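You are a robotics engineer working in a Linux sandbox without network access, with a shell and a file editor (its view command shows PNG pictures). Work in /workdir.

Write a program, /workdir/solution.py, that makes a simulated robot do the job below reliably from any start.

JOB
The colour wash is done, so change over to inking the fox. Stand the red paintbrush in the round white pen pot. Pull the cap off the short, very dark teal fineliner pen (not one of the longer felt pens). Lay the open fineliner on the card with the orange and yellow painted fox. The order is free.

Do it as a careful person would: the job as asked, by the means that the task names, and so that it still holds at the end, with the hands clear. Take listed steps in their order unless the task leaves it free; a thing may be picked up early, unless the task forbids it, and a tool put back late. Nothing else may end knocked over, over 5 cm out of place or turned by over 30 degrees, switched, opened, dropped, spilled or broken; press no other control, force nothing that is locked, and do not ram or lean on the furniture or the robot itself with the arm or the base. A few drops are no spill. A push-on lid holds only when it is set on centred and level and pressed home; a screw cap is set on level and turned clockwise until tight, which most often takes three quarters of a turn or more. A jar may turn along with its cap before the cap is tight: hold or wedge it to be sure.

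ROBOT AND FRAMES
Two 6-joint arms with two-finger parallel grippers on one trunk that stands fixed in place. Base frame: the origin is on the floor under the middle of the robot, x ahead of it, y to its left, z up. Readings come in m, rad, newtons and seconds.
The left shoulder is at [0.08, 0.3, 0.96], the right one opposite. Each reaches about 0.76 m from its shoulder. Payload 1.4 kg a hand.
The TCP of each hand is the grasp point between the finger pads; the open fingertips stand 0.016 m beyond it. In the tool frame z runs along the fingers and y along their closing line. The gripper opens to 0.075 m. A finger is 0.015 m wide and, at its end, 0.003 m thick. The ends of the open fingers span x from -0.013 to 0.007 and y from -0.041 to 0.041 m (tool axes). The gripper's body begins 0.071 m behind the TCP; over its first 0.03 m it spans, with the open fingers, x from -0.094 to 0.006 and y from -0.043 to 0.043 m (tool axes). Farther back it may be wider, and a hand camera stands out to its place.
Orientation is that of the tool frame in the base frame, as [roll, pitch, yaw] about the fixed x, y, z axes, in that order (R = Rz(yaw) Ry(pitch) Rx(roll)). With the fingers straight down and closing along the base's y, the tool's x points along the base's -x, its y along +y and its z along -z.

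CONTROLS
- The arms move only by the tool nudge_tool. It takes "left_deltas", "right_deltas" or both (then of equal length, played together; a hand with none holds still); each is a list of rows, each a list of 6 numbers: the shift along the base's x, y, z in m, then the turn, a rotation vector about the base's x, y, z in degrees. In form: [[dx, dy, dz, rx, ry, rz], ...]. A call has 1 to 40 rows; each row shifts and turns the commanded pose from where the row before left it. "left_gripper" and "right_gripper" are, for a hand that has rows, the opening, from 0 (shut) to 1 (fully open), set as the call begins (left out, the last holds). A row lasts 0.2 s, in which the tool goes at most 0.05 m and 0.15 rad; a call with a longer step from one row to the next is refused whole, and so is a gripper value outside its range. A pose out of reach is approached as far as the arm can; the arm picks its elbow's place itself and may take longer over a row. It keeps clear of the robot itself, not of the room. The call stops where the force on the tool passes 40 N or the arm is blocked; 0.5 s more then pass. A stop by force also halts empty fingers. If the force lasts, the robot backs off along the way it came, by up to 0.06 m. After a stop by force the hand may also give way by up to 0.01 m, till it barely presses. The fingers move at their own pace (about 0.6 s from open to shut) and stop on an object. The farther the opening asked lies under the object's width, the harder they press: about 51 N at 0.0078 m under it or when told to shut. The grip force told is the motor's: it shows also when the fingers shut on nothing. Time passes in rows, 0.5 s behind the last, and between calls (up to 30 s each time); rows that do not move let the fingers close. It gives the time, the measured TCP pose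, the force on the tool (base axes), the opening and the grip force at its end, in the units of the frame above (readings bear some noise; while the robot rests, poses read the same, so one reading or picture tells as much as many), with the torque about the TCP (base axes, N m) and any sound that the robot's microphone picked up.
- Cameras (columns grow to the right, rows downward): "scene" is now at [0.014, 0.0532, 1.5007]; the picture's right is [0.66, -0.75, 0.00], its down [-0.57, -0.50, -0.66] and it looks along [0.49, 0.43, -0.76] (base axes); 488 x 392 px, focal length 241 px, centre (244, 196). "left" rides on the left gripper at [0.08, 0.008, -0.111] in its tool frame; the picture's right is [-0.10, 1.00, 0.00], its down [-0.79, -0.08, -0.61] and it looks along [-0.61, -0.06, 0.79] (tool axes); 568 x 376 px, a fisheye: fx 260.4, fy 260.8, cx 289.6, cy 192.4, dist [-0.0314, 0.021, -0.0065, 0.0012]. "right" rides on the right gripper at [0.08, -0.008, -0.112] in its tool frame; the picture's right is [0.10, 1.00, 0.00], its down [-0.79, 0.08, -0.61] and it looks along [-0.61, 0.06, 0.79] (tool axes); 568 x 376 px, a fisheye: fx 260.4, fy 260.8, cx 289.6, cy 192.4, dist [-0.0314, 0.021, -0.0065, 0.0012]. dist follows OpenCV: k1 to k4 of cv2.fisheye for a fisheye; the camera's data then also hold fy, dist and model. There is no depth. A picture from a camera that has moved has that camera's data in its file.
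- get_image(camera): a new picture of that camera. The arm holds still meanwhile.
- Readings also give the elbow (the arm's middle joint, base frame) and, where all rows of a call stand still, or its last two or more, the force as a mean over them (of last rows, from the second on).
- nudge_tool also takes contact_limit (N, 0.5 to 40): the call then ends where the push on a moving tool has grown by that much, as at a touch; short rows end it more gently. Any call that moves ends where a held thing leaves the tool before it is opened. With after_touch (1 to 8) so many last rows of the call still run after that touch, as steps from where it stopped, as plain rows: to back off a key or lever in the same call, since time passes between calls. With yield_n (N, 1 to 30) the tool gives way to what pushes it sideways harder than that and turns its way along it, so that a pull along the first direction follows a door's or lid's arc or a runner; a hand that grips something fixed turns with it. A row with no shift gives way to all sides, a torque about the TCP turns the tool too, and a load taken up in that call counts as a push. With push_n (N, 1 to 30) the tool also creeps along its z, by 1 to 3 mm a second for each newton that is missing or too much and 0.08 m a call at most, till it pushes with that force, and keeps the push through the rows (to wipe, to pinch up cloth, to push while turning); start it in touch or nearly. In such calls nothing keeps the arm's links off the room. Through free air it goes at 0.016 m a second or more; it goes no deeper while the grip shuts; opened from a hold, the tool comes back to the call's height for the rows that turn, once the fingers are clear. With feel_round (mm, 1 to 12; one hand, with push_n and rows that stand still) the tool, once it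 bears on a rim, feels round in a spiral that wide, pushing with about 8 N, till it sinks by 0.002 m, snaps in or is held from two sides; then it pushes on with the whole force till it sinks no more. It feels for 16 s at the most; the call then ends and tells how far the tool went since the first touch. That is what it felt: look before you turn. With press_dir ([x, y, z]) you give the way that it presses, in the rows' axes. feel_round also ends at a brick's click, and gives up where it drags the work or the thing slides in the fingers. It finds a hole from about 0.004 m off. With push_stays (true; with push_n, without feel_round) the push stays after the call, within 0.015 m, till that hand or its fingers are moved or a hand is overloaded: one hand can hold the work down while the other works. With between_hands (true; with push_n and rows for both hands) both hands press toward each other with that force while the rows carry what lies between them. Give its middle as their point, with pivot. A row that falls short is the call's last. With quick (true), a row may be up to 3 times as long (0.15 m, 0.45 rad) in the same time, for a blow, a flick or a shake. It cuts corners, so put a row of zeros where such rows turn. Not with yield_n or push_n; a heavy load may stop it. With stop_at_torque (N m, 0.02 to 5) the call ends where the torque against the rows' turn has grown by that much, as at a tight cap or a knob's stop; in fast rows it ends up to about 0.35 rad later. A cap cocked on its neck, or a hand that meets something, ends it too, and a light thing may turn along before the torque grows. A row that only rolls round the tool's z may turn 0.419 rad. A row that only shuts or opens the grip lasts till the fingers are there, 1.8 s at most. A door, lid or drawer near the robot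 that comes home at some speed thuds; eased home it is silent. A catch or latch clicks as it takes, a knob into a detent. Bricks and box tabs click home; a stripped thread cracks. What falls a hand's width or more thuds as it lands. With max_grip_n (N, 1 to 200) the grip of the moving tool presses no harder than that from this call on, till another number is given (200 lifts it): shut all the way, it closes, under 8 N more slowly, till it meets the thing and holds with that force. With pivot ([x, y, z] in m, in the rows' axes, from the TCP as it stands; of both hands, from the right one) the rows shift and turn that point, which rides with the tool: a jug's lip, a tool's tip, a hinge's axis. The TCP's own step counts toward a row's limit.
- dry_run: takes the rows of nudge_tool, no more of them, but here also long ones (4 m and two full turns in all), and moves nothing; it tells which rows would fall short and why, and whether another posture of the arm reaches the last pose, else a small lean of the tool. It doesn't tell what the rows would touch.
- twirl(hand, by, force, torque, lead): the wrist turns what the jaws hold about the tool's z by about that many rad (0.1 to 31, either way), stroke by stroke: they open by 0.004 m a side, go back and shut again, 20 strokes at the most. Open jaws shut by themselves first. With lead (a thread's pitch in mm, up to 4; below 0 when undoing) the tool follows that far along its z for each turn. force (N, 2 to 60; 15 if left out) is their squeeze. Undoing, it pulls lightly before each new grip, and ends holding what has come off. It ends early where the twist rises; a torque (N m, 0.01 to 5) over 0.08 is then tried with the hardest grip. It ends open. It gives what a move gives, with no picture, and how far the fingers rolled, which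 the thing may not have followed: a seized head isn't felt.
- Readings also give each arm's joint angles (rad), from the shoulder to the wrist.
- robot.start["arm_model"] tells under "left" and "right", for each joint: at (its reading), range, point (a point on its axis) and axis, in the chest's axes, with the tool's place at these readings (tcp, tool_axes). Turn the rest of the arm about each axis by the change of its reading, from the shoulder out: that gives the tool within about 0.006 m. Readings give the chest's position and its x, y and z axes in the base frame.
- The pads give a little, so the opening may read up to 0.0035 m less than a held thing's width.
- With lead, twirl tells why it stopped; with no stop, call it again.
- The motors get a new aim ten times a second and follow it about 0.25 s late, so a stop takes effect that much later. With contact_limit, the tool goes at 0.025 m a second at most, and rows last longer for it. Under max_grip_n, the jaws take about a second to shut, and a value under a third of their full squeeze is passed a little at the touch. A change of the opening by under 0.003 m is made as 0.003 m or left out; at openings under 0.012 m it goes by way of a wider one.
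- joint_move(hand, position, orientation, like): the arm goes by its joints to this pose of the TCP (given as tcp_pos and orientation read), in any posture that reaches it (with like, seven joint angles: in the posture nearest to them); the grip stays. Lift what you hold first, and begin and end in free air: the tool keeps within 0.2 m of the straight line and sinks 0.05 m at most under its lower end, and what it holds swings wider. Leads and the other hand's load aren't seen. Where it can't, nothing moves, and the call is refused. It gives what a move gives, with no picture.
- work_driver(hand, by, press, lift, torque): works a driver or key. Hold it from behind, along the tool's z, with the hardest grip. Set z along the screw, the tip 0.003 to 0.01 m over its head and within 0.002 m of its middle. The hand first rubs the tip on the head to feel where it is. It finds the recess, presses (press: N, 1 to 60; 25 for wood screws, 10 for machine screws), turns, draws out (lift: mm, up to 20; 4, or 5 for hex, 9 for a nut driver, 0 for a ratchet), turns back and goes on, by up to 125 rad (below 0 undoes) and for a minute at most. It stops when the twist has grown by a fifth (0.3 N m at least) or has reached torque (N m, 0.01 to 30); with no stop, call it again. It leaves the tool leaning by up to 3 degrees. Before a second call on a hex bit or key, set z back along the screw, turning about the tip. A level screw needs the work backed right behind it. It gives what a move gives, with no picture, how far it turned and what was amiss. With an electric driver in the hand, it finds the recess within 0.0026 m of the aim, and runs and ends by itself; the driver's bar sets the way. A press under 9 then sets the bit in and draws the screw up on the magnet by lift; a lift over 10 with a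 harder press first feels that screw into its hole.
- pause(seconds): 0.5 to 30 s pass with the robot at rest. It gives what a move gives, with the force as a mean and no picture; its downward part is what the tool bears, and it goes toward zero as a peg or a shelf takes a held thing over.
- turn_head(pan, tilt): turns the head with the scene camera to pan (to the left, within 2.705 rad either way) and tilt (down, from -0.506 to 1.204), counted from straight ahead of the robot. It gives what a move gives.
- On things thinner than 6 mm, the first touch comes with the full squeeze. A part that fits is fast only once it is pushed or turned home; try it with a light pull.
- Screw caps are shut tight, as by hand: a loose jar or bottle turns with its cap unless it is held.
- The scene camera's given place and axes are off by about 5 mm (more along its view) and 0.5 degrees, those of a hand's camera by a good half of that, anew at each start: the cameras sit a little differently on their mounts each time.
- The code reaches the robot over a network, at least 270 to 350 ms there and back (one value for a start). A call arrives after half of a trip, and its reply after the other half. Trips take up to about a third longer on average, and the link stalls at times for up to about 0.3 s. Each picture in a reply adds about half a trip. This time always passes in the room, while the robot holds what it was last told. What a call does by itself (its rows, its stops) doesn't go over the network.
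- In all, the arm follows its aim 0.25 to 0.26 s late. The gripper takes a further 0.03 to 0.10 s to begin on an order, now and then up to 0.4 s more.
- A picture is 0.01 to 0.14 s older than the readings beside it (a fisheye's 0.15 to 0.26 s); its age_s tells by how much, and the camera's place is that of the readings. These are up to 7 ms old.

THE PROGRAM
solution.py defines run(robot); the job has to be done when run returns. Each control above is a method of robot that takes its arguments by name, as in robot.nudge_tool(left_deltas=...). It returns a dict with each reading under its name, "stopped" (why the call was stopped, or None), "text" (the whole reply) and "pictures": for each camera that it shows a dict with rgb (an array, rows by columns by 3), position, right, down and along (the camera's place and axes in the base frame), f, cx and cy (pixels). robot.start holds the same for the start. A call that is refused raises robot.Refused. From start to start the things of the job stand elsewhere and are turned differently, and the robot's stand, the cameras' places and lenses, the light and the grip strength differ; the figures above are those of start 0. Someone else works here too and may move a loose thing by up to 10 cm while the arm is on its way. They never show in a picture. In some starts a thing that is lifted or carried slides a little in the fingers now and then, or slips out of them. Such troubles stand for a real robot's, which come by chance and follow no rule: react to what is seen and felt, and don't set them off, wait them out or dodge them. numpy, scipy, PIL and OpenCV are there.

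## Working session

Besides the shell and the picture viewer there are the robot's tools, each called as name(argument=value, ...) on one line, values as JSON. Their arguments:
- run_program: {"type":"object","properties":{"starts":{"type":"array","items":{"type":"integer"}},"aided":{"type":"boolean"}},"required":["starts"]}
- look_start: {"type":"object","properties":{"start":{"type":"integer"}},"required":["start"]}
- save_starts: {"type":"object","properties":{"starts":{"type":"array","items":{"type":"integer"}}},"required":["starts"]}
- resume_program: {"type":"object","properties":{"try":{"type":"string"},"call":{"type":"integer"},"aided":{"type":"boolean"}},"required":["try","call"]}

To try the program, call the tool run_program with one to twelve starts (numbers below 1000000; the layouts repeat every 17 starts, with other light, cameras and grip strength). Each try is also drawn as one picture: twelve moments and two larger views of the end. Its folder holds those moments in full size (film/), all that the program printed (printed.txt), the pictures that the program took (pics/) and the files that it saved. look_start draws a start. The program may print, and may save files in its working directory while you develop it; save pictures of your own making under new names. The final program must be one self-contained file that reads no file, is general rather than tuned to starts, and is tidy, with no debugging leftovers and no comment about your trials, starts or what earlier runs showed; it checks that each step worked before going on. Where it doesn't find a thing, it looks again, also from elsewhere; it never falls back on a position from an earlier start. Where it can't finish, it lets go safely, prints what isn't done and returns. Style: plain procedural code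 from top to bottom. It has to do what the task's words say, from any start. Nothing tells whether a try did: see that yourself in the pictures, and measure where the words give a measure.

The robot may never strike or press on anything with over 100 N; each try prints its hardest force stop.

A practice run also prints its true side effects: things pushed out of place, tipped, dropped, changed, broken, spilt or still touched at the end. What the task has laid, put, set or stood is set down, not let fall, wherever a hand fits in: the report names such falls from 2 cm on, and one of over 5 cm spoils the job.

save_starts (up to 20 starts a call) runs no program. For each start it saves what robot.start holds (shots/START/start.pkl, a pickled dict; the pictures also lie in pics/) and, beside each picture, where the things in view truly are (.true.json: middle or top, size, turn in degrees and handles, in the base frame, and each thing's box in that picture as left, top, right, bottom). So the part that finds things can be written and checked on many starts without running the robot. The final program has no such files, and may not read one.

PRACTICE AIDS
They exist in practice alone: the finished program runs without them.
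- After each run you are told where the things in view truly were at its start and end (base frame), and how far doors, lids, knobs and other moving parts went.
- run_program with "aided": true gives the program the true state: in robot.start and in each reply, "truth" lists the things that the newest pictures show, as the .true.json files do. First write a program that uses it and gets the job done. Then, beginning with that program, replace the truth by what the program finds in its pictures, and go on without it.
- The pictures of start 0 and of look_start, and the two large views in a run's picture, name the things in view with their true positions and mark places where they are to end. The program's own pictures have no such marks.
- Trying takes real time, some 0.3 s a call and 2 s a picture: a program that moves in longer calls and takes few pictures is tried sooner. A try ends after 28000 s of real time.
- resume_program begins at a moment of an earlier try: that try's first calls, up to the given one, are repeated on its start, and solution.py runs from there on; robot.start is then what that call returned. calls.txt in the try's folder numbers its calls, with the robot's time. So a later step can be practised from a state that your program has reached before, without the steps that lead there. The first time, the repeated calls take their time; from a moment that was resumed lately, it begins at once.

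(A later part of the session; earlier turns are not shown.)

View /workdir/tmp/a.png

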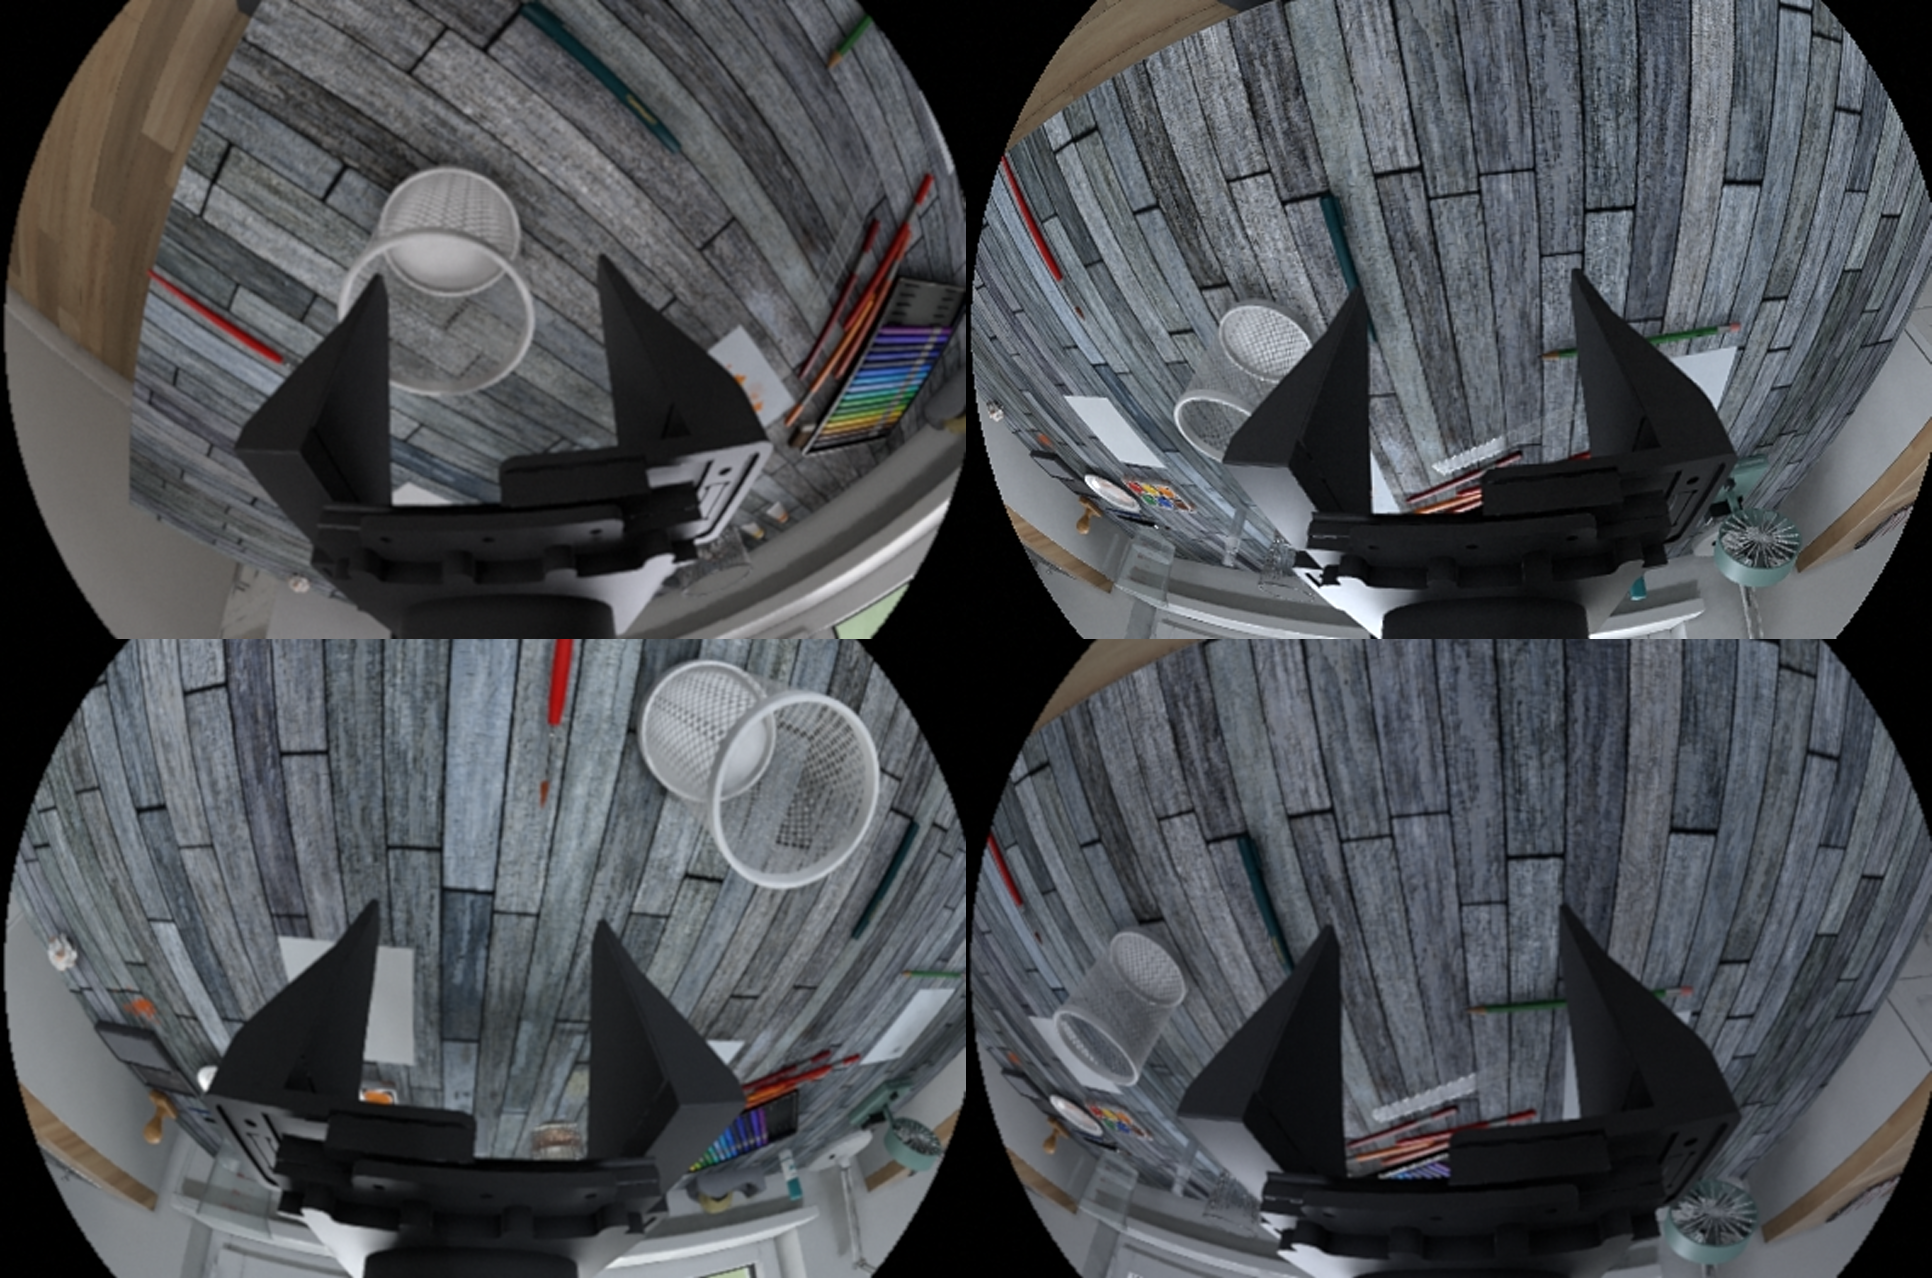

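View /workdir/tmp/b.png

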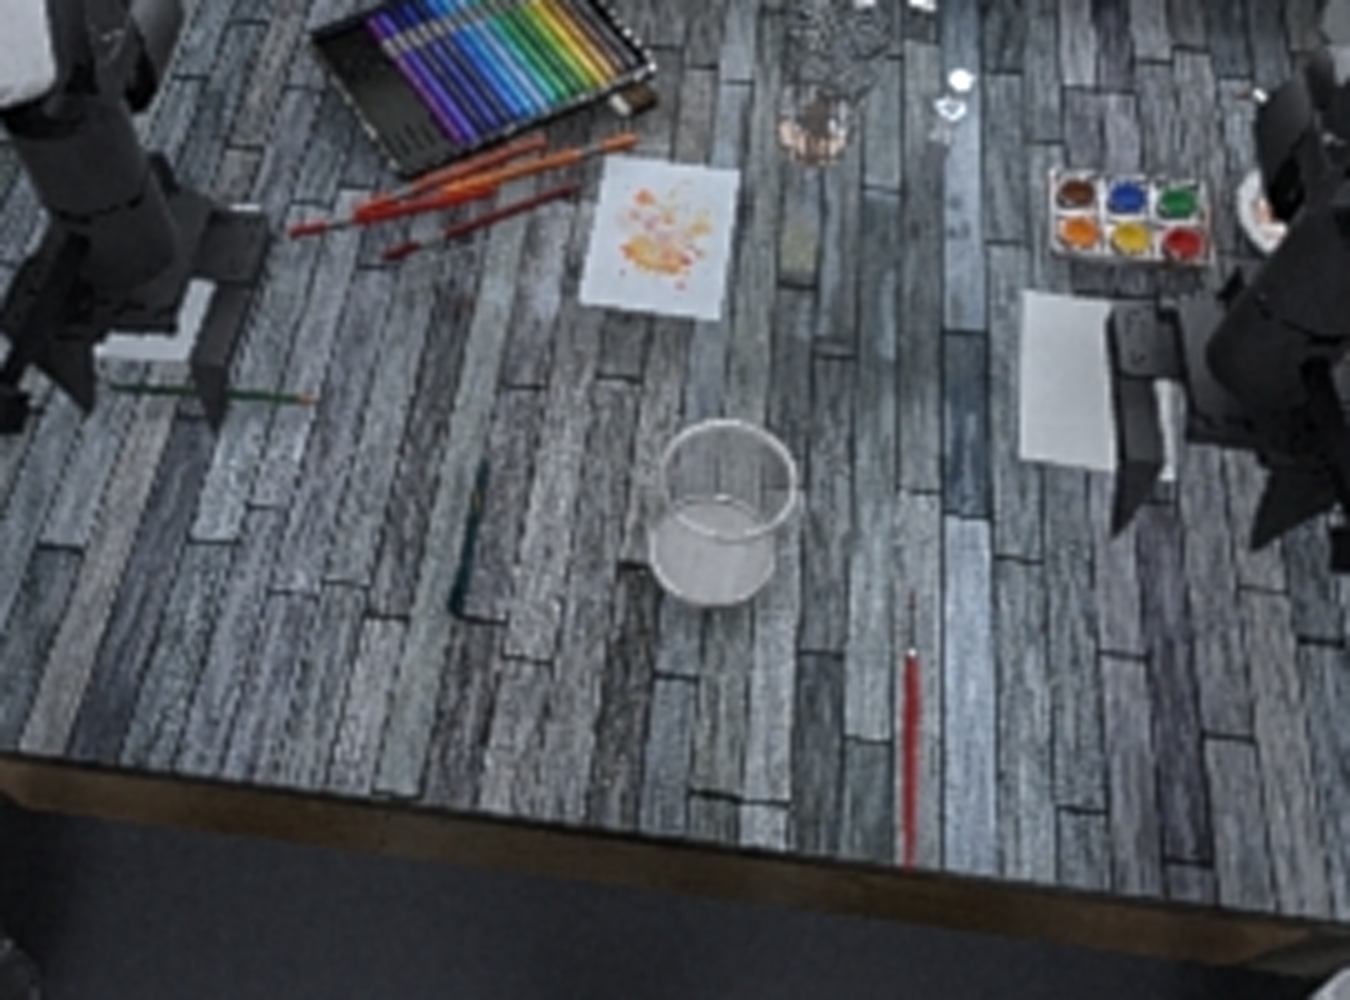

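```bash
cd /workdir; mkdir -p dev; cat > dev/kin0.py <<'E'
import pickle, numpy as np
from scipy.spatial.transform import Rotation as Ro
np.set_printoptions(precision=4,suppress=True,linewidth=160)
for i in (0,5,13):
  s=pickle.load(open(f'shots/{i}/start.pkl','rb'))
  for h in ('left','right'):
    m=s['arm_model'][h]
    q=np.array([0,0,0,np.pi/2,0,np.pi/2,0])
    R=np.eye(3);t=np.zeros(3)
    print(i,h)
    for j in range(7):
        if j==2: continue
        p=np.array(m['point'][j]);a=np.array(m['axis'][j]);a/=np.linalg.norm(a)
        print(j,R@p+t,R@a)
        Rj=Ro.from_rotvec(a*(q[j]-m['at'][j])).as_matrix()
        t=t+R@(p-Rj@p);R=R@Rj
    print('tcp',R@np.array(m['tcp'])+t,(R@np.array(m['tool_axes']).T).ravel())
E
python3 dev/kin0.py | head -34; python3 - <<'E'
import json,numpy as np
c=json.load(open('/workdir/shots/8/pics/000_scene.json'))
for z in (0.86,0.88,0.893):
  for u,v in [(1426,409),(1822,400),(1800,294),(1450,296),(1625,385)]:
    u=(u-1300)*488/650; v=v*392/522
    d=np.array(c['along'])+(u-c['cx'])/c['f']*np.array(c['right'])+(v-c['cy'])/c['f']*np.array(c['down'])
    p=np.array(c['position']); print(z,np.round(p+d*(z-p[2])/d[2],3))
E
```

```text
0 left
0 [ 0.06    0.3    -0.0409] [ 0.  0. -1.]
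1 [0.08 0.3  0.  ] [-0.0001  1.      0.    ]
3 [0.08  0.3   0.264] [-0.0001  1.      0.    ]
4 [0.325 0.3   0.324] [-0.0001  1.      0.    ]
5 [0.399  0.3001 0.3635] [0. 0. 1.]
6 [0.4343 0.3    0.324 ] [-1.     -0.0001  0.    ]
tcp [0.5653 0.3    0.28  ] [-0.0001 -0.0001  1.     -0.      1.      0.0001 -1.     -0.0001 -0.    ]
0 right
0 [ 0.06   -0.3    -0.0409] [0. 0. 1.]
1 [ 0.08 -0.3   0.  ] [-0.0001  1.      0.    ]
3 [ 0.08  -0.3    0.264] [-0.0001  1.      0.    ]
4 [ 0.325  -0.3     0.3241] [-0.0001  1.      0.    ]
5 [ 0.399  -0.3     0.3636] [ 0.0001  0.     -1.    ]
6 [ 0.4343 -0.3     0.324 ] [1.     0.0001 0.0001]
tcp [ 0.5654 -0.3     0.2801] [ 0.0002 -0.0001  1.      0.0001  1.      0.0001 -1.      0.      0.0001]
5 left
0 [ 0.06    0.3    -0.0409] [ 0.  0. -1.]
1 [0.08 0.3  0.  ] [0. 1. 0.]
3 [0.08  0.3   0.264] [0. 1. 0.]
4 [0.325 0.3   0.324] [ 0.  1. -0.]
5 [0.399  0.3    0.3635] [ 0.0001 -0.      1.    ]
6 [0.4343 0.3    0.324 ] [-1.      0.0001  0.0001]
tcp [0.5654 0.3    0.28  ] [-0.0001  0.0001  1.     -0.      1.     -0.0001 -1.     -0.     -0.0001]
5 right
0 [ 0.06   -0.3    -0.0409] [0. 0. 1.]
1 [ 0.08 -0.3   0.  ] [-0.0001  1.      0.    ]
3 [ 0.08  -0.3    0.264] [-0.0001  1.     -0.    ]
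4 [ 0.325 -0.3    0.324] [-0.0001  1.     -0.    ]
5 [ 0.399  -0.3     0.3635] [-0.0001 -0.     -1.    ]
6 [ 0.4343 -0.3     0.324 ] [1. 0. 0.]
tcp [ 0.5653 -0.3     0.28  ] [-0.     -0.      1.      0.0001  1.      0.     -1.      0.0001  0.    ]
13 left
0 [ 0.06    0.3    -0.0409] [ 0.  0. -1.]
0.86 [-0.083  0.428  0.86 ]
0.86 [-0.08  -0.428  0.86 ]
0.86 [ 0.155 -0.444  0.86 ]
0.86 [0.164 0.436 0.86 ]
0.86 [-0.044 -0.     0.86 ]
0.88 [-0.08   0.415  0.88 ]
0.88 [-0.077 -0.414  0.88 ]
0.88 [ 0.151 -0.429  0.88 ]
0.88 [0.159 0.422 0.88 ]
0.88 [-0.042 -0.     0.88 ]
0.893 [-0.078  0.405  0.893]
0.893 [-0.075 -0.405  0.893]
0.893 [ 0.148 -0.42   0.893]
0.893 [0.156 0.412 0.893]
0.893 [-0.041 -0.     0.893]
```

```bash
cd /workdir; cat > solution.py <<'E'
import numpy as np, pickle, time, os, sys
from scipy.spatial.transform import Rotation as Ro
LOG=[]
def call(robot,name,show=False,**kw):
    t=time.time()
    try:
        r=getattr(robot,name)(**kw)
    except robot.Refused as e:
        print('REFUSED',name,e); return None
    LOG.append((name,kw,r))
    print('##',name,{k:(v if not k.endswith('deltas') else (len(v),np.round(np.sum(v,0),4).tolist())) for k,v in kw.items()},'real',round(time.time()-t,2),'pics',list(r.get('pictures',{})),'stopped',r.get('stopped'))
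    if show: print(r['text']); print(list(r))
    else:
        print('   t',r.get('t'))
        for h in('left','right'):
            print('  ',h,r.get(h+'_tcp_pos'),r.get(h+'_orientation'),r.get(h+'_contact_force'),r.get(h+'_grip_width'))
    return r
def run(robot):
    print(os.getcwd(),sys.version,[a for a in dir(robot) if not a.startswith('_')])
    call(robot,'nudge_tool',True,left_deltas=[[0,0,0.025,0,0,0]]*4,right_deltas=[[0,0,0.025,0,0,0]]*4)
    call(robot,'get_image',True,camera='left')
    call(robot,'get_image',camera='right')
    for i in range(3): call(robot,'nudge_tool',left_deltas=[[0,0,0.0,0,0,0]]*2,right_deltas=[[0,0,0.002,0,0,0]]*2)
    for i in range(4): call(robot,'nudge_tool',left_deltas=[[0,0.001,0.0,0,0,0]]*2,right_deltas=[[0,0,-0.002,0,0,0]]*2)
    call(robot,'turn_head',True,pan=0,tilt=1.1)
    call(robot,'dry_run',True,left_deltas=[[0,-0.3,0,0,0,0],[0,-0.1,0,0,0,0],[0,-0.05,0,0,0,0],[0,-0.05,0,0,0,0],[0,-0.05,0,0,0,0]])
    call(robot,'dry_run',True,left_deltas=[[0.1,0,0,0,0,0]]*4)
    call(robot,'pause',True,seconds=0.5)
    pickle.dump(LOG,open('log.pkl','wb'))
E
```

```text
(no output)
```

run_program(starts=[10], aided=true)

```text
start 10: the program ran to its end; ended at 15 s after 14 calls; force stops 0; side effects: none; picture: runs/002_start10/film.png
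truly, at the start (base frame, m): red paintbrush middle [0.308, -0.17, 0.764], turned -90.0 degrees; pen pot middle [0.41, -0.039, 0.809], turned -16.0 degrees; fineliner middle [0.404, 0.12, 0.765], turned -90.0 degrees; painted fox card middle [0.68, 0.02, 0.76], turned -92.0 degrees; pencil middle [0.49, 0.33, 0.764], turned -87.0 degrees; fineliner cap middle [0.355, 0.121, 0.765], turned -90.0 degrees; blank card middle [0.585, -0.3, 0.76], turned -93.0 degrees; pencil sketch card middle [0.59, 0.378, 0.76], turned -86.0 degrees; clear ruler middle [0.612, 0.205, 0.761], turned -60.0 degrees; scarlet pen cap middle [0.646, 0.287, 0.764], turned -157.0 degrees; dark red pen cap middle [0.635, 0.212, 0.764], turned -146.0 degrees; salmon pen cap middle [0.677, 0.243, 0.764], turned -145.0 degrees; scarlet felt pen middle [0.673, 0.223, 0.764], turned -157.0 degrees; orange paint pan middle [0.715, -0.292, 0.766], turned -90.0 degrees; yellow paint pan middle [0.715, -0.33, 0.766], turned -50.0 degrees; dark red felt pen middle [0.673, 0.154, 0.764], turned -146.0 degrees
truly, at the end (base frame, m): red paintbrush middle [0.308, -0.17, 0.764], turned -90.0 degrees; pen pot middle [0.41, -0.039, 0.809], turned -16.0 degrees; fineliner middle [0.404, 0.12, 0.765], turned -90.0 degrees; painted fox card middle [0.68, 0.02, 0.76], turned -92.0 degrees; pencil middle [0.49, 0.33, 0.764], turned -87.0 degrees; fineliner cap middle [0.355, 0.121, 0.765], turned -90.0 degrees; blank card middle [0.585, -0.3, 0.76], turned -93.0 degrees; pencil sketch card middle [0.59, 0.378, 0.76], turned -86.0 degrees; clear ruler middle [0.612, 0.205, 0.761], turned -60.0 degrees; scarlet pen cap middle [0.646, 0.287, 0.764], turned -157.0 degrees; dark red pen cap middle [0.635,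 0.212, 0.764], turned -146.0 degrees; salmon pen cap middle [0.677, 0.243, 0.764], turned -145.0 degrees; scarlet felt pen middle [0.673, 0.223, 0.764], turned -157.0 degrees; orange paint pan middle [0.715, -0.292, 0.766], turned -90.0 degrees; yellow paint pan middle [0.715, -0.33, 0.766], turned -50.0 degrees; dark red felt pen middle [0.673, 0.154, 0.764], turned -146.0 degrees

chest axes: [[1.0, 0.0, 0.0], [0.0, 1.0, 0.0], [0.0, 0.0, 1.0]]
head pan, tilt: [0.002, 1.1]
['stopped', 'text', 't', 'left_tcp_pos', 'left_orientation', 'left_contact_force', 'left_torque', 'left_grip_width', 'left_finger_force', 'left_joint angles', 'left_elbow', 'right_tcp_pos', 'right_orientation', 'right_contact_force', 'right_torque', 'right_grip_width', 'right_finger_force', 'right_joint angles', 'right_elbow', 'chest position', 'chest axes', 'head pan, tilt', 'truth', 'pictures']
## dry_run {'left_deltas': (5, [0.0, -0.55, 0.0, 0.0, 0.0, 0.0])} real 0.4 pics [] stopped None
left hand would fall short: row 1, 2, 3, 4, 5 (row 1: joint 4 at its end (1 is at the shoulder); short by 0.097 m and 0.0 rad; no clear posture reaches the last pose from here)
['stopped', 'text', 'left hand would fall short', 'truth', 'pictures']
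## dry_run {'left_deltas': (4, [0.4, 0.0, 0.0, 0.0, 0.0, 0.0])} real 0.26 pics [] stopped None
left hand would fall short: row 1, 2, 3, 4 (row 1: joint 4 at its end (1 is at the shoulder); short by 0.059 m and 0.0 rad; no clear posture reaches the last pose from here)
['stopped', 'text', 'left hand would fall short', 'truth', 'pictures']
## pause {'seconds': 0.5} real 0.79 pics [] stopped None
t: 14.6
left_tcp_pos: [0.3984, 0.3075, 0.982]
left_orientation: [3.133, -0.004, 3.138]
left_contact_force: [-0.3, -1.4, -1.5]
left_mean force: [-0.22, -0.78, -1.36]
left_torque: [0.02, -0.05, 0.02]
left_grip_width: 0.075
left_finger_force: 0.1
left_joint angles: [-0.016, 0.44, 0.0, 1.279, 1.426, 1.58, -0.019]
left_elbow: [0.1921, 0.3021, 1.199]
right_tcp_pos: [0.3991, -0.2965, 0.9814]
right_orientation: [3.134, 0.002, -3.13]
right_contact_force: [1.1, -0.8, 2.0]
right_mean force: [2.64, -0.07, 1.41]
right_torque: [-0.01, 0.0, -0.01]
right_grip_width: 0.075
right_finger_force: 0.0
right_joint angles: [0.007, 0.435, 0.0, 1.286, 1.417, 1.564, -0.005]
right_elbow: [0.1911, -0.2992, 1.1989]
chest position: [0.0001, 0.0, 0.9599]
chest axes: [[1.0, 0.0, 0.0], [0.0, 1.0, 0.0], [0.0, 0.0, 1.0]]
head pan, tilt: [0.002, 1.1]
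['stopped', 'text', 't', 'left_tcp_pos', 'left_orientation', 'left_contact_force', 'left_mean force', 'left_torque', 'left_grip_width', 'left_finger_force', 'left_joint angles', 'left_elbow', 'right_tcp_pos', 'right_orientation', 'right_contact_force', 'right_mean force', 'right_torque', 'right_grip_width', 'right_finger_force', 'right_joint angles', 'right_elbow', 'chest position', 'chest axes', 'head pan, tilt', 'truth', 'pictures']
```

```bash
cd /workdir; ls -R runs/002_start10 | head -50; grep -v -E "^(left_|right_|chest|head|\[)" runs/002_start10/printed.txt | cut -c1-260; grep -A4 "## nudge" runs/002_start10/printed.txt | head -5;  cat runs/002_start10/calls.txt | cut -c1-200 | head
```

```text
runs/002_start10:
calls.txt
film
film.png
log.pkl
pics
printed.txt
solution.py

runs/002_start10/film:
00_0s.png
01_0s.png
02_6s.png
03_6s.png
04_6s.png
05_6s.png
06_13s.png
07_13s.png
08_13s.png
09_13s.png
10_15s.png
11_15s.png

runs/002_start10/pics:
000_left.json
000_left.png
000_right.json
000_right.png
000_scene.json
000_scene.png
002_left.json
002_left.png
003_right.json
003_right.png
/workdir/runs/002_start10 3.13.15 (main, Aug  5 2026, 12:25:43) [GCC 15.3.0] ['Refused', 'start']
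## nudge_tool {'left_deltas': (4, [0.0, 0.0, 0.1, 0.0, 0.0, 0.0]), 'right_deltas': (4, [0.0, 0.0, 0.1, 0.0, 0.0, 0.0])} real 0.97 pics [] stopped None
t: 1.5
left joints allow a turn about the tool's z of: [2.094, -2.094]
right joints allow a turn about the tool's z of: [2.094, -2.094]
## get_image {'camera': 'left'} real 0.81 pics ['left'] stopped None
taken
## get_image {'camera': 'right'} real 0.78 pics ['right'] stopped None
   t None
   left None None None None
   right None None None None
## nudge_tool {'left_deltas': (2, [0.0, 0.0, 0.0, 0.0, 0.0, 0.0]), 'right_deltas': (2, [0.0, 0.0, 0.004, 0.0, 0.0, 0.0])} real 0.78 pics [] stopped None
   t 3.7
   left [0.3972, 0.3029, 0.978] [3.133, -0.012, 3.138] [0.6, -0.4, -1.4] 0.075
   right [0.397, -0.2966, 0.9848] [3.133, -0.005, -3.129] [-5.3, -0.7, -4.2] 0.075
## nudge_tool {'left_deltas': (2, [0.0, 0.0, 0.0, 0.0, 0.0, 0.0]), 'right_deltas': (2, [0.0, 0.0, 0.004, 0.0, 0.0, 0.0])} real 0.73 pics [] stopped None
   t 5.0
   left [0.3972, 0.3029, 0.9781] [3.133, -0.012, 3.138] [0.3, -1.1, -1.4] 0.075
   right [0.3968, -0.2964, 0.9889] [3.133, -0.004, -3.129] [-1.6, 0.1, -2.1] 0.075
## nudge_tool {'left_deltas': (2, [0.0, 0.0, 0.0, 0.0, 0.0, 0.0]), 'right_deltas': (2, [0.0, 0.0, 0.004, 0.0, 0.0, 0.0])} real 0.69 pics [] stopped None
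   t 6.2
   left [0.3973, 0.3029, 0.9782] [3.133, -0.01, 3.138] [0.7, 0.6, -2.0] 0.075
   right [0.3973, -0.2962, 0.9935] [3.134, 0.002, -3.13] [-4.0, 1.4, -2.2] 0.075
## nudge_tool {'left_deltas': (2, [0.0, 0.002, 0.0, 0.0, 0.0, 0.0]), 'right_deltas': (2, [0.0, 0.0, -0.004, 0.0, 0.0, 0.0])} real 0.82 pics [] stopped None
   t 7.4
   left [0.3974, 0.3029, 0.9794] [3.133, -0.01, 3.138] [-0.6, -0.4, -1.8] 0.075
   right [0.3977, -0.296, 0.9934] [3.133, 0.002, -3.13] [-2.6, 0.0, -1.4] 0.075
## nudge_tool {'left_deltas': (2, [0.0, 0.002, 0.0, 0.0, 0.0, 0.0]), 'right_deltas': (2, [0.0, 0.0, -0.004, 0.0, 0.0, 0.0])} real 0.76 pics [] stopped None
   t 8.7
   left [0.3982, 0.3038, 0.9816] [3.133, -0.007, 3.139] [-1.5, -1.6, -1.6] 0.075
   right [0.3986, -0.2964, 0.9898] [3.134, 0.003, -3.13] [1.2, 0.6, 1.2] 0.075
## nudge_tool {'left_deltas': (2, [0.0, 0.002, 0.0, 0.0, 0.0, 0.0]), 'right_deltas': (2, [0.0, 0.0, -0.004, 0.0, 0.0, 0.0])} real 0.75 pics [] stopped None
   t 9.9
   left [0.3984, 0.3054, 0.9819] [3.133, -0.005, 3.138] [-1.5, -0.8, -1.2] 0.075
   right [0.3983, -0.2964, 0.9843] [3.134, 0.0, -3.13] [0.8, 0.1, 1.0] 0.075
## nudge_tool {'left_deltas': (2, [0.0, 0.002, 0.0, 0.0, 0.0, 0.0]), 'right_deltas': (2, [0.0, 0.0, -0.004, 0.0, 0.0, 0.0])} real 0.75 pics [] stopped None
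   t 11.2
   left [0.3983, 0.3074, 0.9818] [3.133, -0.005, 3.138] [-1.4, -0.7, -1.3] 0.075
   right [0.3992, -0.2965, 0.9815] [3.134, 0.002, -3.13] [3.1, -0.4, 2.6] 0.075
## turn_head {'pan': 0, 'tilt': 1.1} real 0.85 pics [] stopped None
t: 12.6
## dry_run {'left_deltas': (5, [0.0, -0.55, 0.0, 0.0, 0.0, 0.0])} real 0.4 pics [] stopped None
left hand would fall short: row 1, 2, 3, 4, 5 (row 1: joint 4 at its end (1 is at the shoulder); short by 0.097 m and 0.0 rad; no clear posture reaches the last pose from here)
## dry_run {'left_deltas': (4, [0.4, 0.0, 0.0, 0.0, 0.0, 0.0])} real 0.26 pics [] stopped None
left hand would fall short: row 1, 2, 3, 4 (row 1: joint 4 at its end (1 is at the shoulder); short by 0.059 m and 0.0 rad; no clear posture reaches the last pose from here)
## pause {'seconds': 0.5} real 0.79 pics [] stopped None
t: 14.6
## nudge_tool {'left_deltas': (4, [0.0, 0.0, 0.1, 0.0, 0.0, 0.0]), 'right_deltas': (4, [0.0, 0.0, 0.1, 0.0, 0.0, 0.0])} real 0.97 pics [] stopped None
t: 1.5
left_tcp_pos: [0.397, 0.3028, 0.9779]
left_orientation: [3.133, -0.014, 3.138]
left_contact_force: [-1.9, -1.0, -2.0]
1 1.5 s nudge_tool
2 1.8 s get_image
3 2.3 s get_image
4 3.7 s nudge_tool
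5 5.0 s nudge_tool
6 6.2 s nudge_tool
7 7.4 s nudge_tool
8 8.7 s nudge_tool
9 9.9 s nudge_tool
10 11.2 s nudge_tool
```

```bash
cd /workdir; cat > dev/lib0.py <<'E'
import numpy as np, pickle, time, os, sys, cv2
from scipy.spatial.transform import Rotation as Ro
np.set_printoptions(precision=4,suppress=True,linewidth=170)
SIDE={'left':1.0,'right':-1.0}
LOW=np.array([-2.5,-1.536,0.035,-1.536,-1.536,-2.059]); HIGH=np.array([2.5,2.059,3.054,1.536,1.536,2.059])
T0=np.array([[0,0,1.],[0,1,0],[-1,0,0]])
WR=np.array([-0.044,0,-0.1663])
def rot(ax,a): return Ro.from_rotvec(np.eye(3)['xyz'.index(ax)]*a).as_matrix()
def joints(r,h):
    a=r[h+'_joint angles']; s=SIDE[h]
    return np.array([-s*a[0],a[1],a[3],a[4],s*(a[5]-np.pi/2),-s*a[6]])
def fk(h,q,full=False):
    R=rot('z',q[0]); p=np.array([0.06,0.3*SIDE[h],0.96])+R@[0.02,0,0]; P=[p]
    R=R@rot('y',q[1]); p=p+R@[0,0,0.264]; P.append(p)
    R=R@rot('y',q[2]-np.pi/2); p=p+R@[0.245,0,0.06]; P.append(p)
    R=R@rot('y',q[3]); p=p+R@[0.074,0,0]; P.append(p)
    R=R@rot('z',q[4])@rot('x',q[5])@T0; p=p-R@WR
    return (p,R,P) if full else (p,R)
def wrap(a): return (a+np.pi)%(2*np.pi)-np.pi
def ik(h,p,R):
    w=p+R@WR-[0.06,0.3*SIDE[h],0.96]
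    yaw=np.arctan2(w[1],w[0])
    M=rot('z',-yaw)@R@T0.T
    pitch=np.arctan2(-M[2,0],M[0,0]); sw=np.arcsin(np.clip(M[1,0],-1,1)); roll=np.arctan2(-M[1,2],M[1,1])
    r=np.hypot(w[0],w[1])-0.02-0.074*np.cos(pitch); z=w[2]+0.074*np.sin(pitch)
    a,b=0.264,np.hypot(0.245,0.06)
    c=(r*r+z*z-a*a-b*b)/(2*a*b)
    bend=np.arccos(np.clip(c,-1,1))
    sh=np.arctan2(r,z)-np.arctan2(b*np.sin(bend),a+b*np.cos(bend))
    el=bend+np.arctan2(0.06,0.245)
    q=np.array([yaw,sh,el,wrap(pitch-sh-el+np.pi/2),sw,roll])
    m=min((q-LOW).min(),(HIGH-q).min(),bend-0.25 if c<1 else -0.25-(c-1))
    return q,m
def frame(z,x):
    z=np.array(z,float);z/=np.linalg.norm(z);x=np.array(x,float);x=x-z*(x@z);x/=np.linalg.norm(x)
    return np.column_stack([x,np.cross(z,x),z])
def pose(r,h): return np.array(r[h+'_tcp_pos']),Ro.from_euler('xyz',r[h+'_orientation']).as_matrix()
def cam_R(c): return Ro.from_matrix(np.column_stack([c['right'],c['down'],c['along']])).as_matrix()
def proj_cam(c,X):
    if 'dist' in c:
        r=np.hypot(X[...,0],X[...,1])+1e-12; th=np.arctan2(r,X[...,2]); k=c['dist']; t2=th*th
        s=th*(1+t2*(k[0]+t2*(k[1]+t2*(k[2]+t2*k[3]))))/r
    else: s=1/np.maximum(X[...,2],1e-3)
    return np.stack([c['cx']+c['f']*s*X[...,0],c['cy']+c.get('fy',c['f'])*s*X[...,1]],-1)
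def project(c,P): return proj_cam(c,(np.asarray(P)-np.array(c['position']))@cam_R(c))
def ray_cam(c,uv):
    uv=np.asarray(uv,float); x=(uv[...,0]-c['cx'])/c['f']; y=(uv[...,1]-c['cy'])/c.get('fy',c['f'])
    if 'dist' in c:
        r=np.hypot(x,y)+1e-12; th=r.copy(); k=c['dist']
        for _ in range(8):
            t2=th*th; th=r/(1+t2*(k[0]+t2*(k[1]+t2*(k[2]+t2*k[3]))))
        return np.stack([x/r*np.sin(th),y/r*np.sin(th),np.cos(th)],-1)
    d=np.stack([x,y,np.ones_like(x)],-1); return d/np.linalg.norm(d,axis=-1,keepdims=True)
LOG=[]; S={}
def call(name,quiet=False,**kw):
    robot=S['robot']
    try: r=getattr(robot,name)(**kw)
    except robot.Refused as e:
        print('REFUSED',name,e); return None
    if 'left_tcp_pos' in r: S['r']=r
    LOG.append((name,kw,r,S['r'],S.get('tag')))
    if not quiet or r.get('stopped'):
        print('##',len(LOG),name,{k:(v if not k.endswith('deltas') else (len(v),np.round(np.sum(v,0),4).tolist())) for k,v in kw.items()},'stopped',r.get('stopped'))
        extra=[l for l in r['text'].split('\n') if not l.startswith(('left_','right_','chest','head','t:','left joints','right joints'))]
        if extra: print('   ',extra)
        for h in SIDE:
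            if h+'_deltas' in kw: print('  ',h,r.get(h+'_tcp_pos'),r.get(h+'_orientation'),r.get(h+'_contact_force'),r.get(h+'_mean force'),r.get(h+'_grip_width'),r.get(h+'_finger_force'))
    return r
def rows_of(path):
    return [list(b[0]-a[0])+list(np.degrees(Ro.from_matrix(b[1]@a[1].T).as_rotvec())) for a,b in zip(path,path[1:])]
def goto(goals,joint=False,step=0.025,quiet=True,**kw):
    n=1
    for h,(p,R) in goals.items():
        p0,R0=pose(S['r'],h)
        n=max(n,np.linalg.norm(p-p0)/step,Ro.from_matrix(R@R0.T).magnitude()/0.1)
        q,m=ik(h,np.array(p),R)
        if m<0: print('UNREACHABLE',h,p,q,m); return
        if joint: n=max(n,np.abs(q-joints(S['r'],h)).sum()/0.14)
    n=int(np.ceil(n)); rows={}
    for h,(p,R) in goals.items():
        p=np.array(p);p0,R0=pose(S['r'],h)
        if joint:
            q0=ik(h,p0,R0)[0];q1=ik(h,p,R)[0]
            path=[fk(h,q0+(q1-q0)*s) for s in np.linspace(0,1,n+1)]
        else:
            v=Ro.from_matrix(R@R0.T).as_rotvec()
            path=[(p0+(p-p0)*s,Ro.from_rotvec(v*s).as_matrix()@R0) for s in np.linspace(0,1,n+1)]
        rows[h+'_deltas']=np.array(rows_of(path)).tolist()
    for i in range(0,n,40):
        r=call('nudge_tool',quiet=quiet,**{k:v[i:i+40] for k,v in rows.items()},**kw)
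    for h,(p,R) in goals.items():
        p0,R0=pose(S['r'],h); print('   goto',len(LOG),h,np.array(p),'err mm',np.round((p0-p)*1000,1),'deg',np.round(np.degrees(Ro.from_matrix(R0@R.T).as_rotvec()),1))
    return r
def pic(c): return call('get_image',True,camera=c)['pictures'][c]
def grip(h,w,**kw): return call('nudge_tool',**{h+'_deltas':[[0]*6]*3,h+'_gripper':w/0.075},**kw)
def run(robot):
    S['robot']=robot;S['r']=robot.start
    try: main(robot)
    finally: pickle.dump(LOG,open('log.pkl','wb'))
E
cat > dev/t1.py <<'E'
from lib0 import *
s=pickle.load(open('../shots/0/start.pkl','rb'))
for h in SIDE:
    q=joints(s,h);print(q,fk(h,q)[0],pose(s,h)[0],ik(h,*pose(s,h)))
rng=np.random.default_rng(0)
for i in range(3):
    q=np.array([.3,.5,1.5,.5,.3,.4])+rng.normal(0,.3,6);print(q-ik('left',*fk('left',q))[0])
print('pitch range (tool z tilt forward from down, deg) by radius / height')
for z in (0.775,0.82,0.88,0.95,1.0,1.05):
    o=[]
    for r in (0.12,0.18,0.25,0.3,0.4,0.5,0.6,0.7,0.75):
        ok=[t for t in range(-70,130,5) if ik('left',np.array([0.06+r,0.3,z]),rot('y',-np.radians(t))@frame([0,0,-1],[-1,0,0]))[1]>0.05]
        o.append(f'{r}:{min(ok)}..{max(ok)}' if ok else f'{r}:-')
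    print(z,'  '.join(o))
E
cd dev; python3 t1.py
```

```text
[-0.005   0.466   1.627   1.044   0.0072  0.005 ] [0.398  0.2997 0.8852] [0.3983 0.2998 0.8855] (array([-0.0044,  0.4663,  1.625 ,  1.0452,  0.0066,  0.0042]), np.float64(0.4907725712015396))
[ 0.      0.468   1.627   1.04   -0.0072 -0.005 ] [ 0.3988 -0.3014  0.8843] [ 0.3985 -0.3018  0.8843] (array([-0.0014,  0.4684,  1.6269,  1.0413, -0.0066, -0.005 ]), np.float64(0.49472968767947245))
[-0.  0. -0. -0.  0.  0.]
[ 0. -0. -0.  0.  0.  0.]
[ 0. -0.  0. -0. -0.  0.]
pitch range (tool z tilt forward from down, deg) by radius / height
0.775 0.12:-70..15  0.18:-60..25  0.25:-45..40  0.3:-35..55  0.4:-15..65  0.5:5..75  0.6:30..90  0.7:55..115  0.75:85..90
0.82 0.12:-70..25  0.18:-55..35  0.25:-40..45  0.3:-30..55  0.4:-15..70  0.5:10..80  0.6:30..90  0.7:55..120  0.75:80..100
0.88 0.12:-60..40  0.18:-45..50  0.25:-30..55  0.3:-25..65  0.4:-10..80  0.5:10..85  0.6:35..95  0.7:60..115  0.75:75..110
0.95 0.12:-25..50  0.18:-20..60  0.25:-15..70  0.3:-10..75  0.4:0..90  0.5:20..95  0.6:40..105  0.7:65..120  0.75:80..120
1.0 0.12:0..55  0.18:-5..70  0.25:-5..85  0.3:0..85  0.4:10..95  0.5:25..100  0.6:45..110  0.7:70..125  0.75:85..120
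1.05 0.12:25..55  0.18:15..75  0.25:10..95  0.3:10..100  0.4:20..105  0.5:35..105  0.6:50..115  0.7:75..125  0.75:90..125
```

```bash
cd /workdir; cat > dev/e2.py <<'E'
D=frame([0,0,-1],[-1,0,0])
def o(yaw=0,pitch=0,roll=0): return rot('z',np.radians(yaw))@rot('x',np.radians(roll))@rot('y',-np.radians(pitch))@D
def main(robot):
    call('turn_head',True,pan=0,tilt=1.1)
    seq=[((0.4,0.3,0.93),(0,0,0)),((0.35,0.18,0.93),(0,0,0)),((0.35,0.18,0.93),(-60,0,0)),((0.35,0.25,0.93),(60,0,0)),((0.35,0.18,0.93),(0,30,0)),((0.35,0.18,0.93),(0,0,-40)),
      ((0.35,0.25,0.93),(0,0,30)),((0.55,0.2,0.92),(0,30,0)),((0.6,0.15,0.92),(-90,0,0)),((0.4,0.22,0.86),(0,0,0)),((0.4,0.22,0.81),(0,0,0)),((0.4,0.22,0.81),(0,20,0)),((0.4,0.22,0.81),(0,0,0))]
    for p,a in seq:
        g={}
        for h,s in SIDE.items():
            R=o(a[0]*s,a[1],a[2]*s)
            if a[0]==-90: R=rot('y',-0.6)@R
            g[h]=(np.array([p[0],p[1]*s+(-0.04 if s<0 else 0),p[2]]),R)
        goto(g)
        pic('left');pic('right')
    pic('scene')
    for h in SIDE:
        grip(h,0.03); pic(h)
        for lim in (3,6):
            call('nudge_tool',**{h+'_deltas':[[0,0,-0.004,0,0,0]]*14},contact_limit=lim); pic(h)
            call('nudge_tool',**{h+'_deltas':[[0,0,0.005,0,0,0]]*4})
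        call('nudge_tool',**{h+'_deltas':[[0,0,-0.004,0,0,0]]*4+[[0]*6]*2})
        for i in range(5): call('nudge_tool',**{h+'_deltas':[[0,0,-0.003,0,0,0]]+[[0]*6]*3})
        pic(h)
        call('nudge_tool',**{h+'_deltas':[[0,0,0.02,0,0,0]]*8})
        grip(h,0.0); pic(h); grip(h,0.01); pic(h); grip(h,0.02);pic(h)
    S['tag']='look'
    goto({'left':(np.array([0.4,0.08,1.0]),o(0,10,-45)),'right':(np.array([0.4,-0.08,1.0]),o(0,10,45))},True);pic('left');pic('right');pic('scene')
    goto({'left':(np.array([0.4,0.12,0.95]),o(0,10,0)),'right':(np.array([0.4,-0.02,1.03]),o(0,-10,90))},True);pic('left');pic('right');pic('scene')
    goto({'left':(np.array([0.4,0.1,1.15]),o(0,10,-90)),'right':(np.array([0.4,-0.1,1.15]),o(60,90,0))},True);call('turn_head',True,pan=0,tilt=0.75);pic('left');pic('right');pic('scene')
E
cat dev/lib0.py dev/e2.py > solution.py
```

```text
(no output)
```

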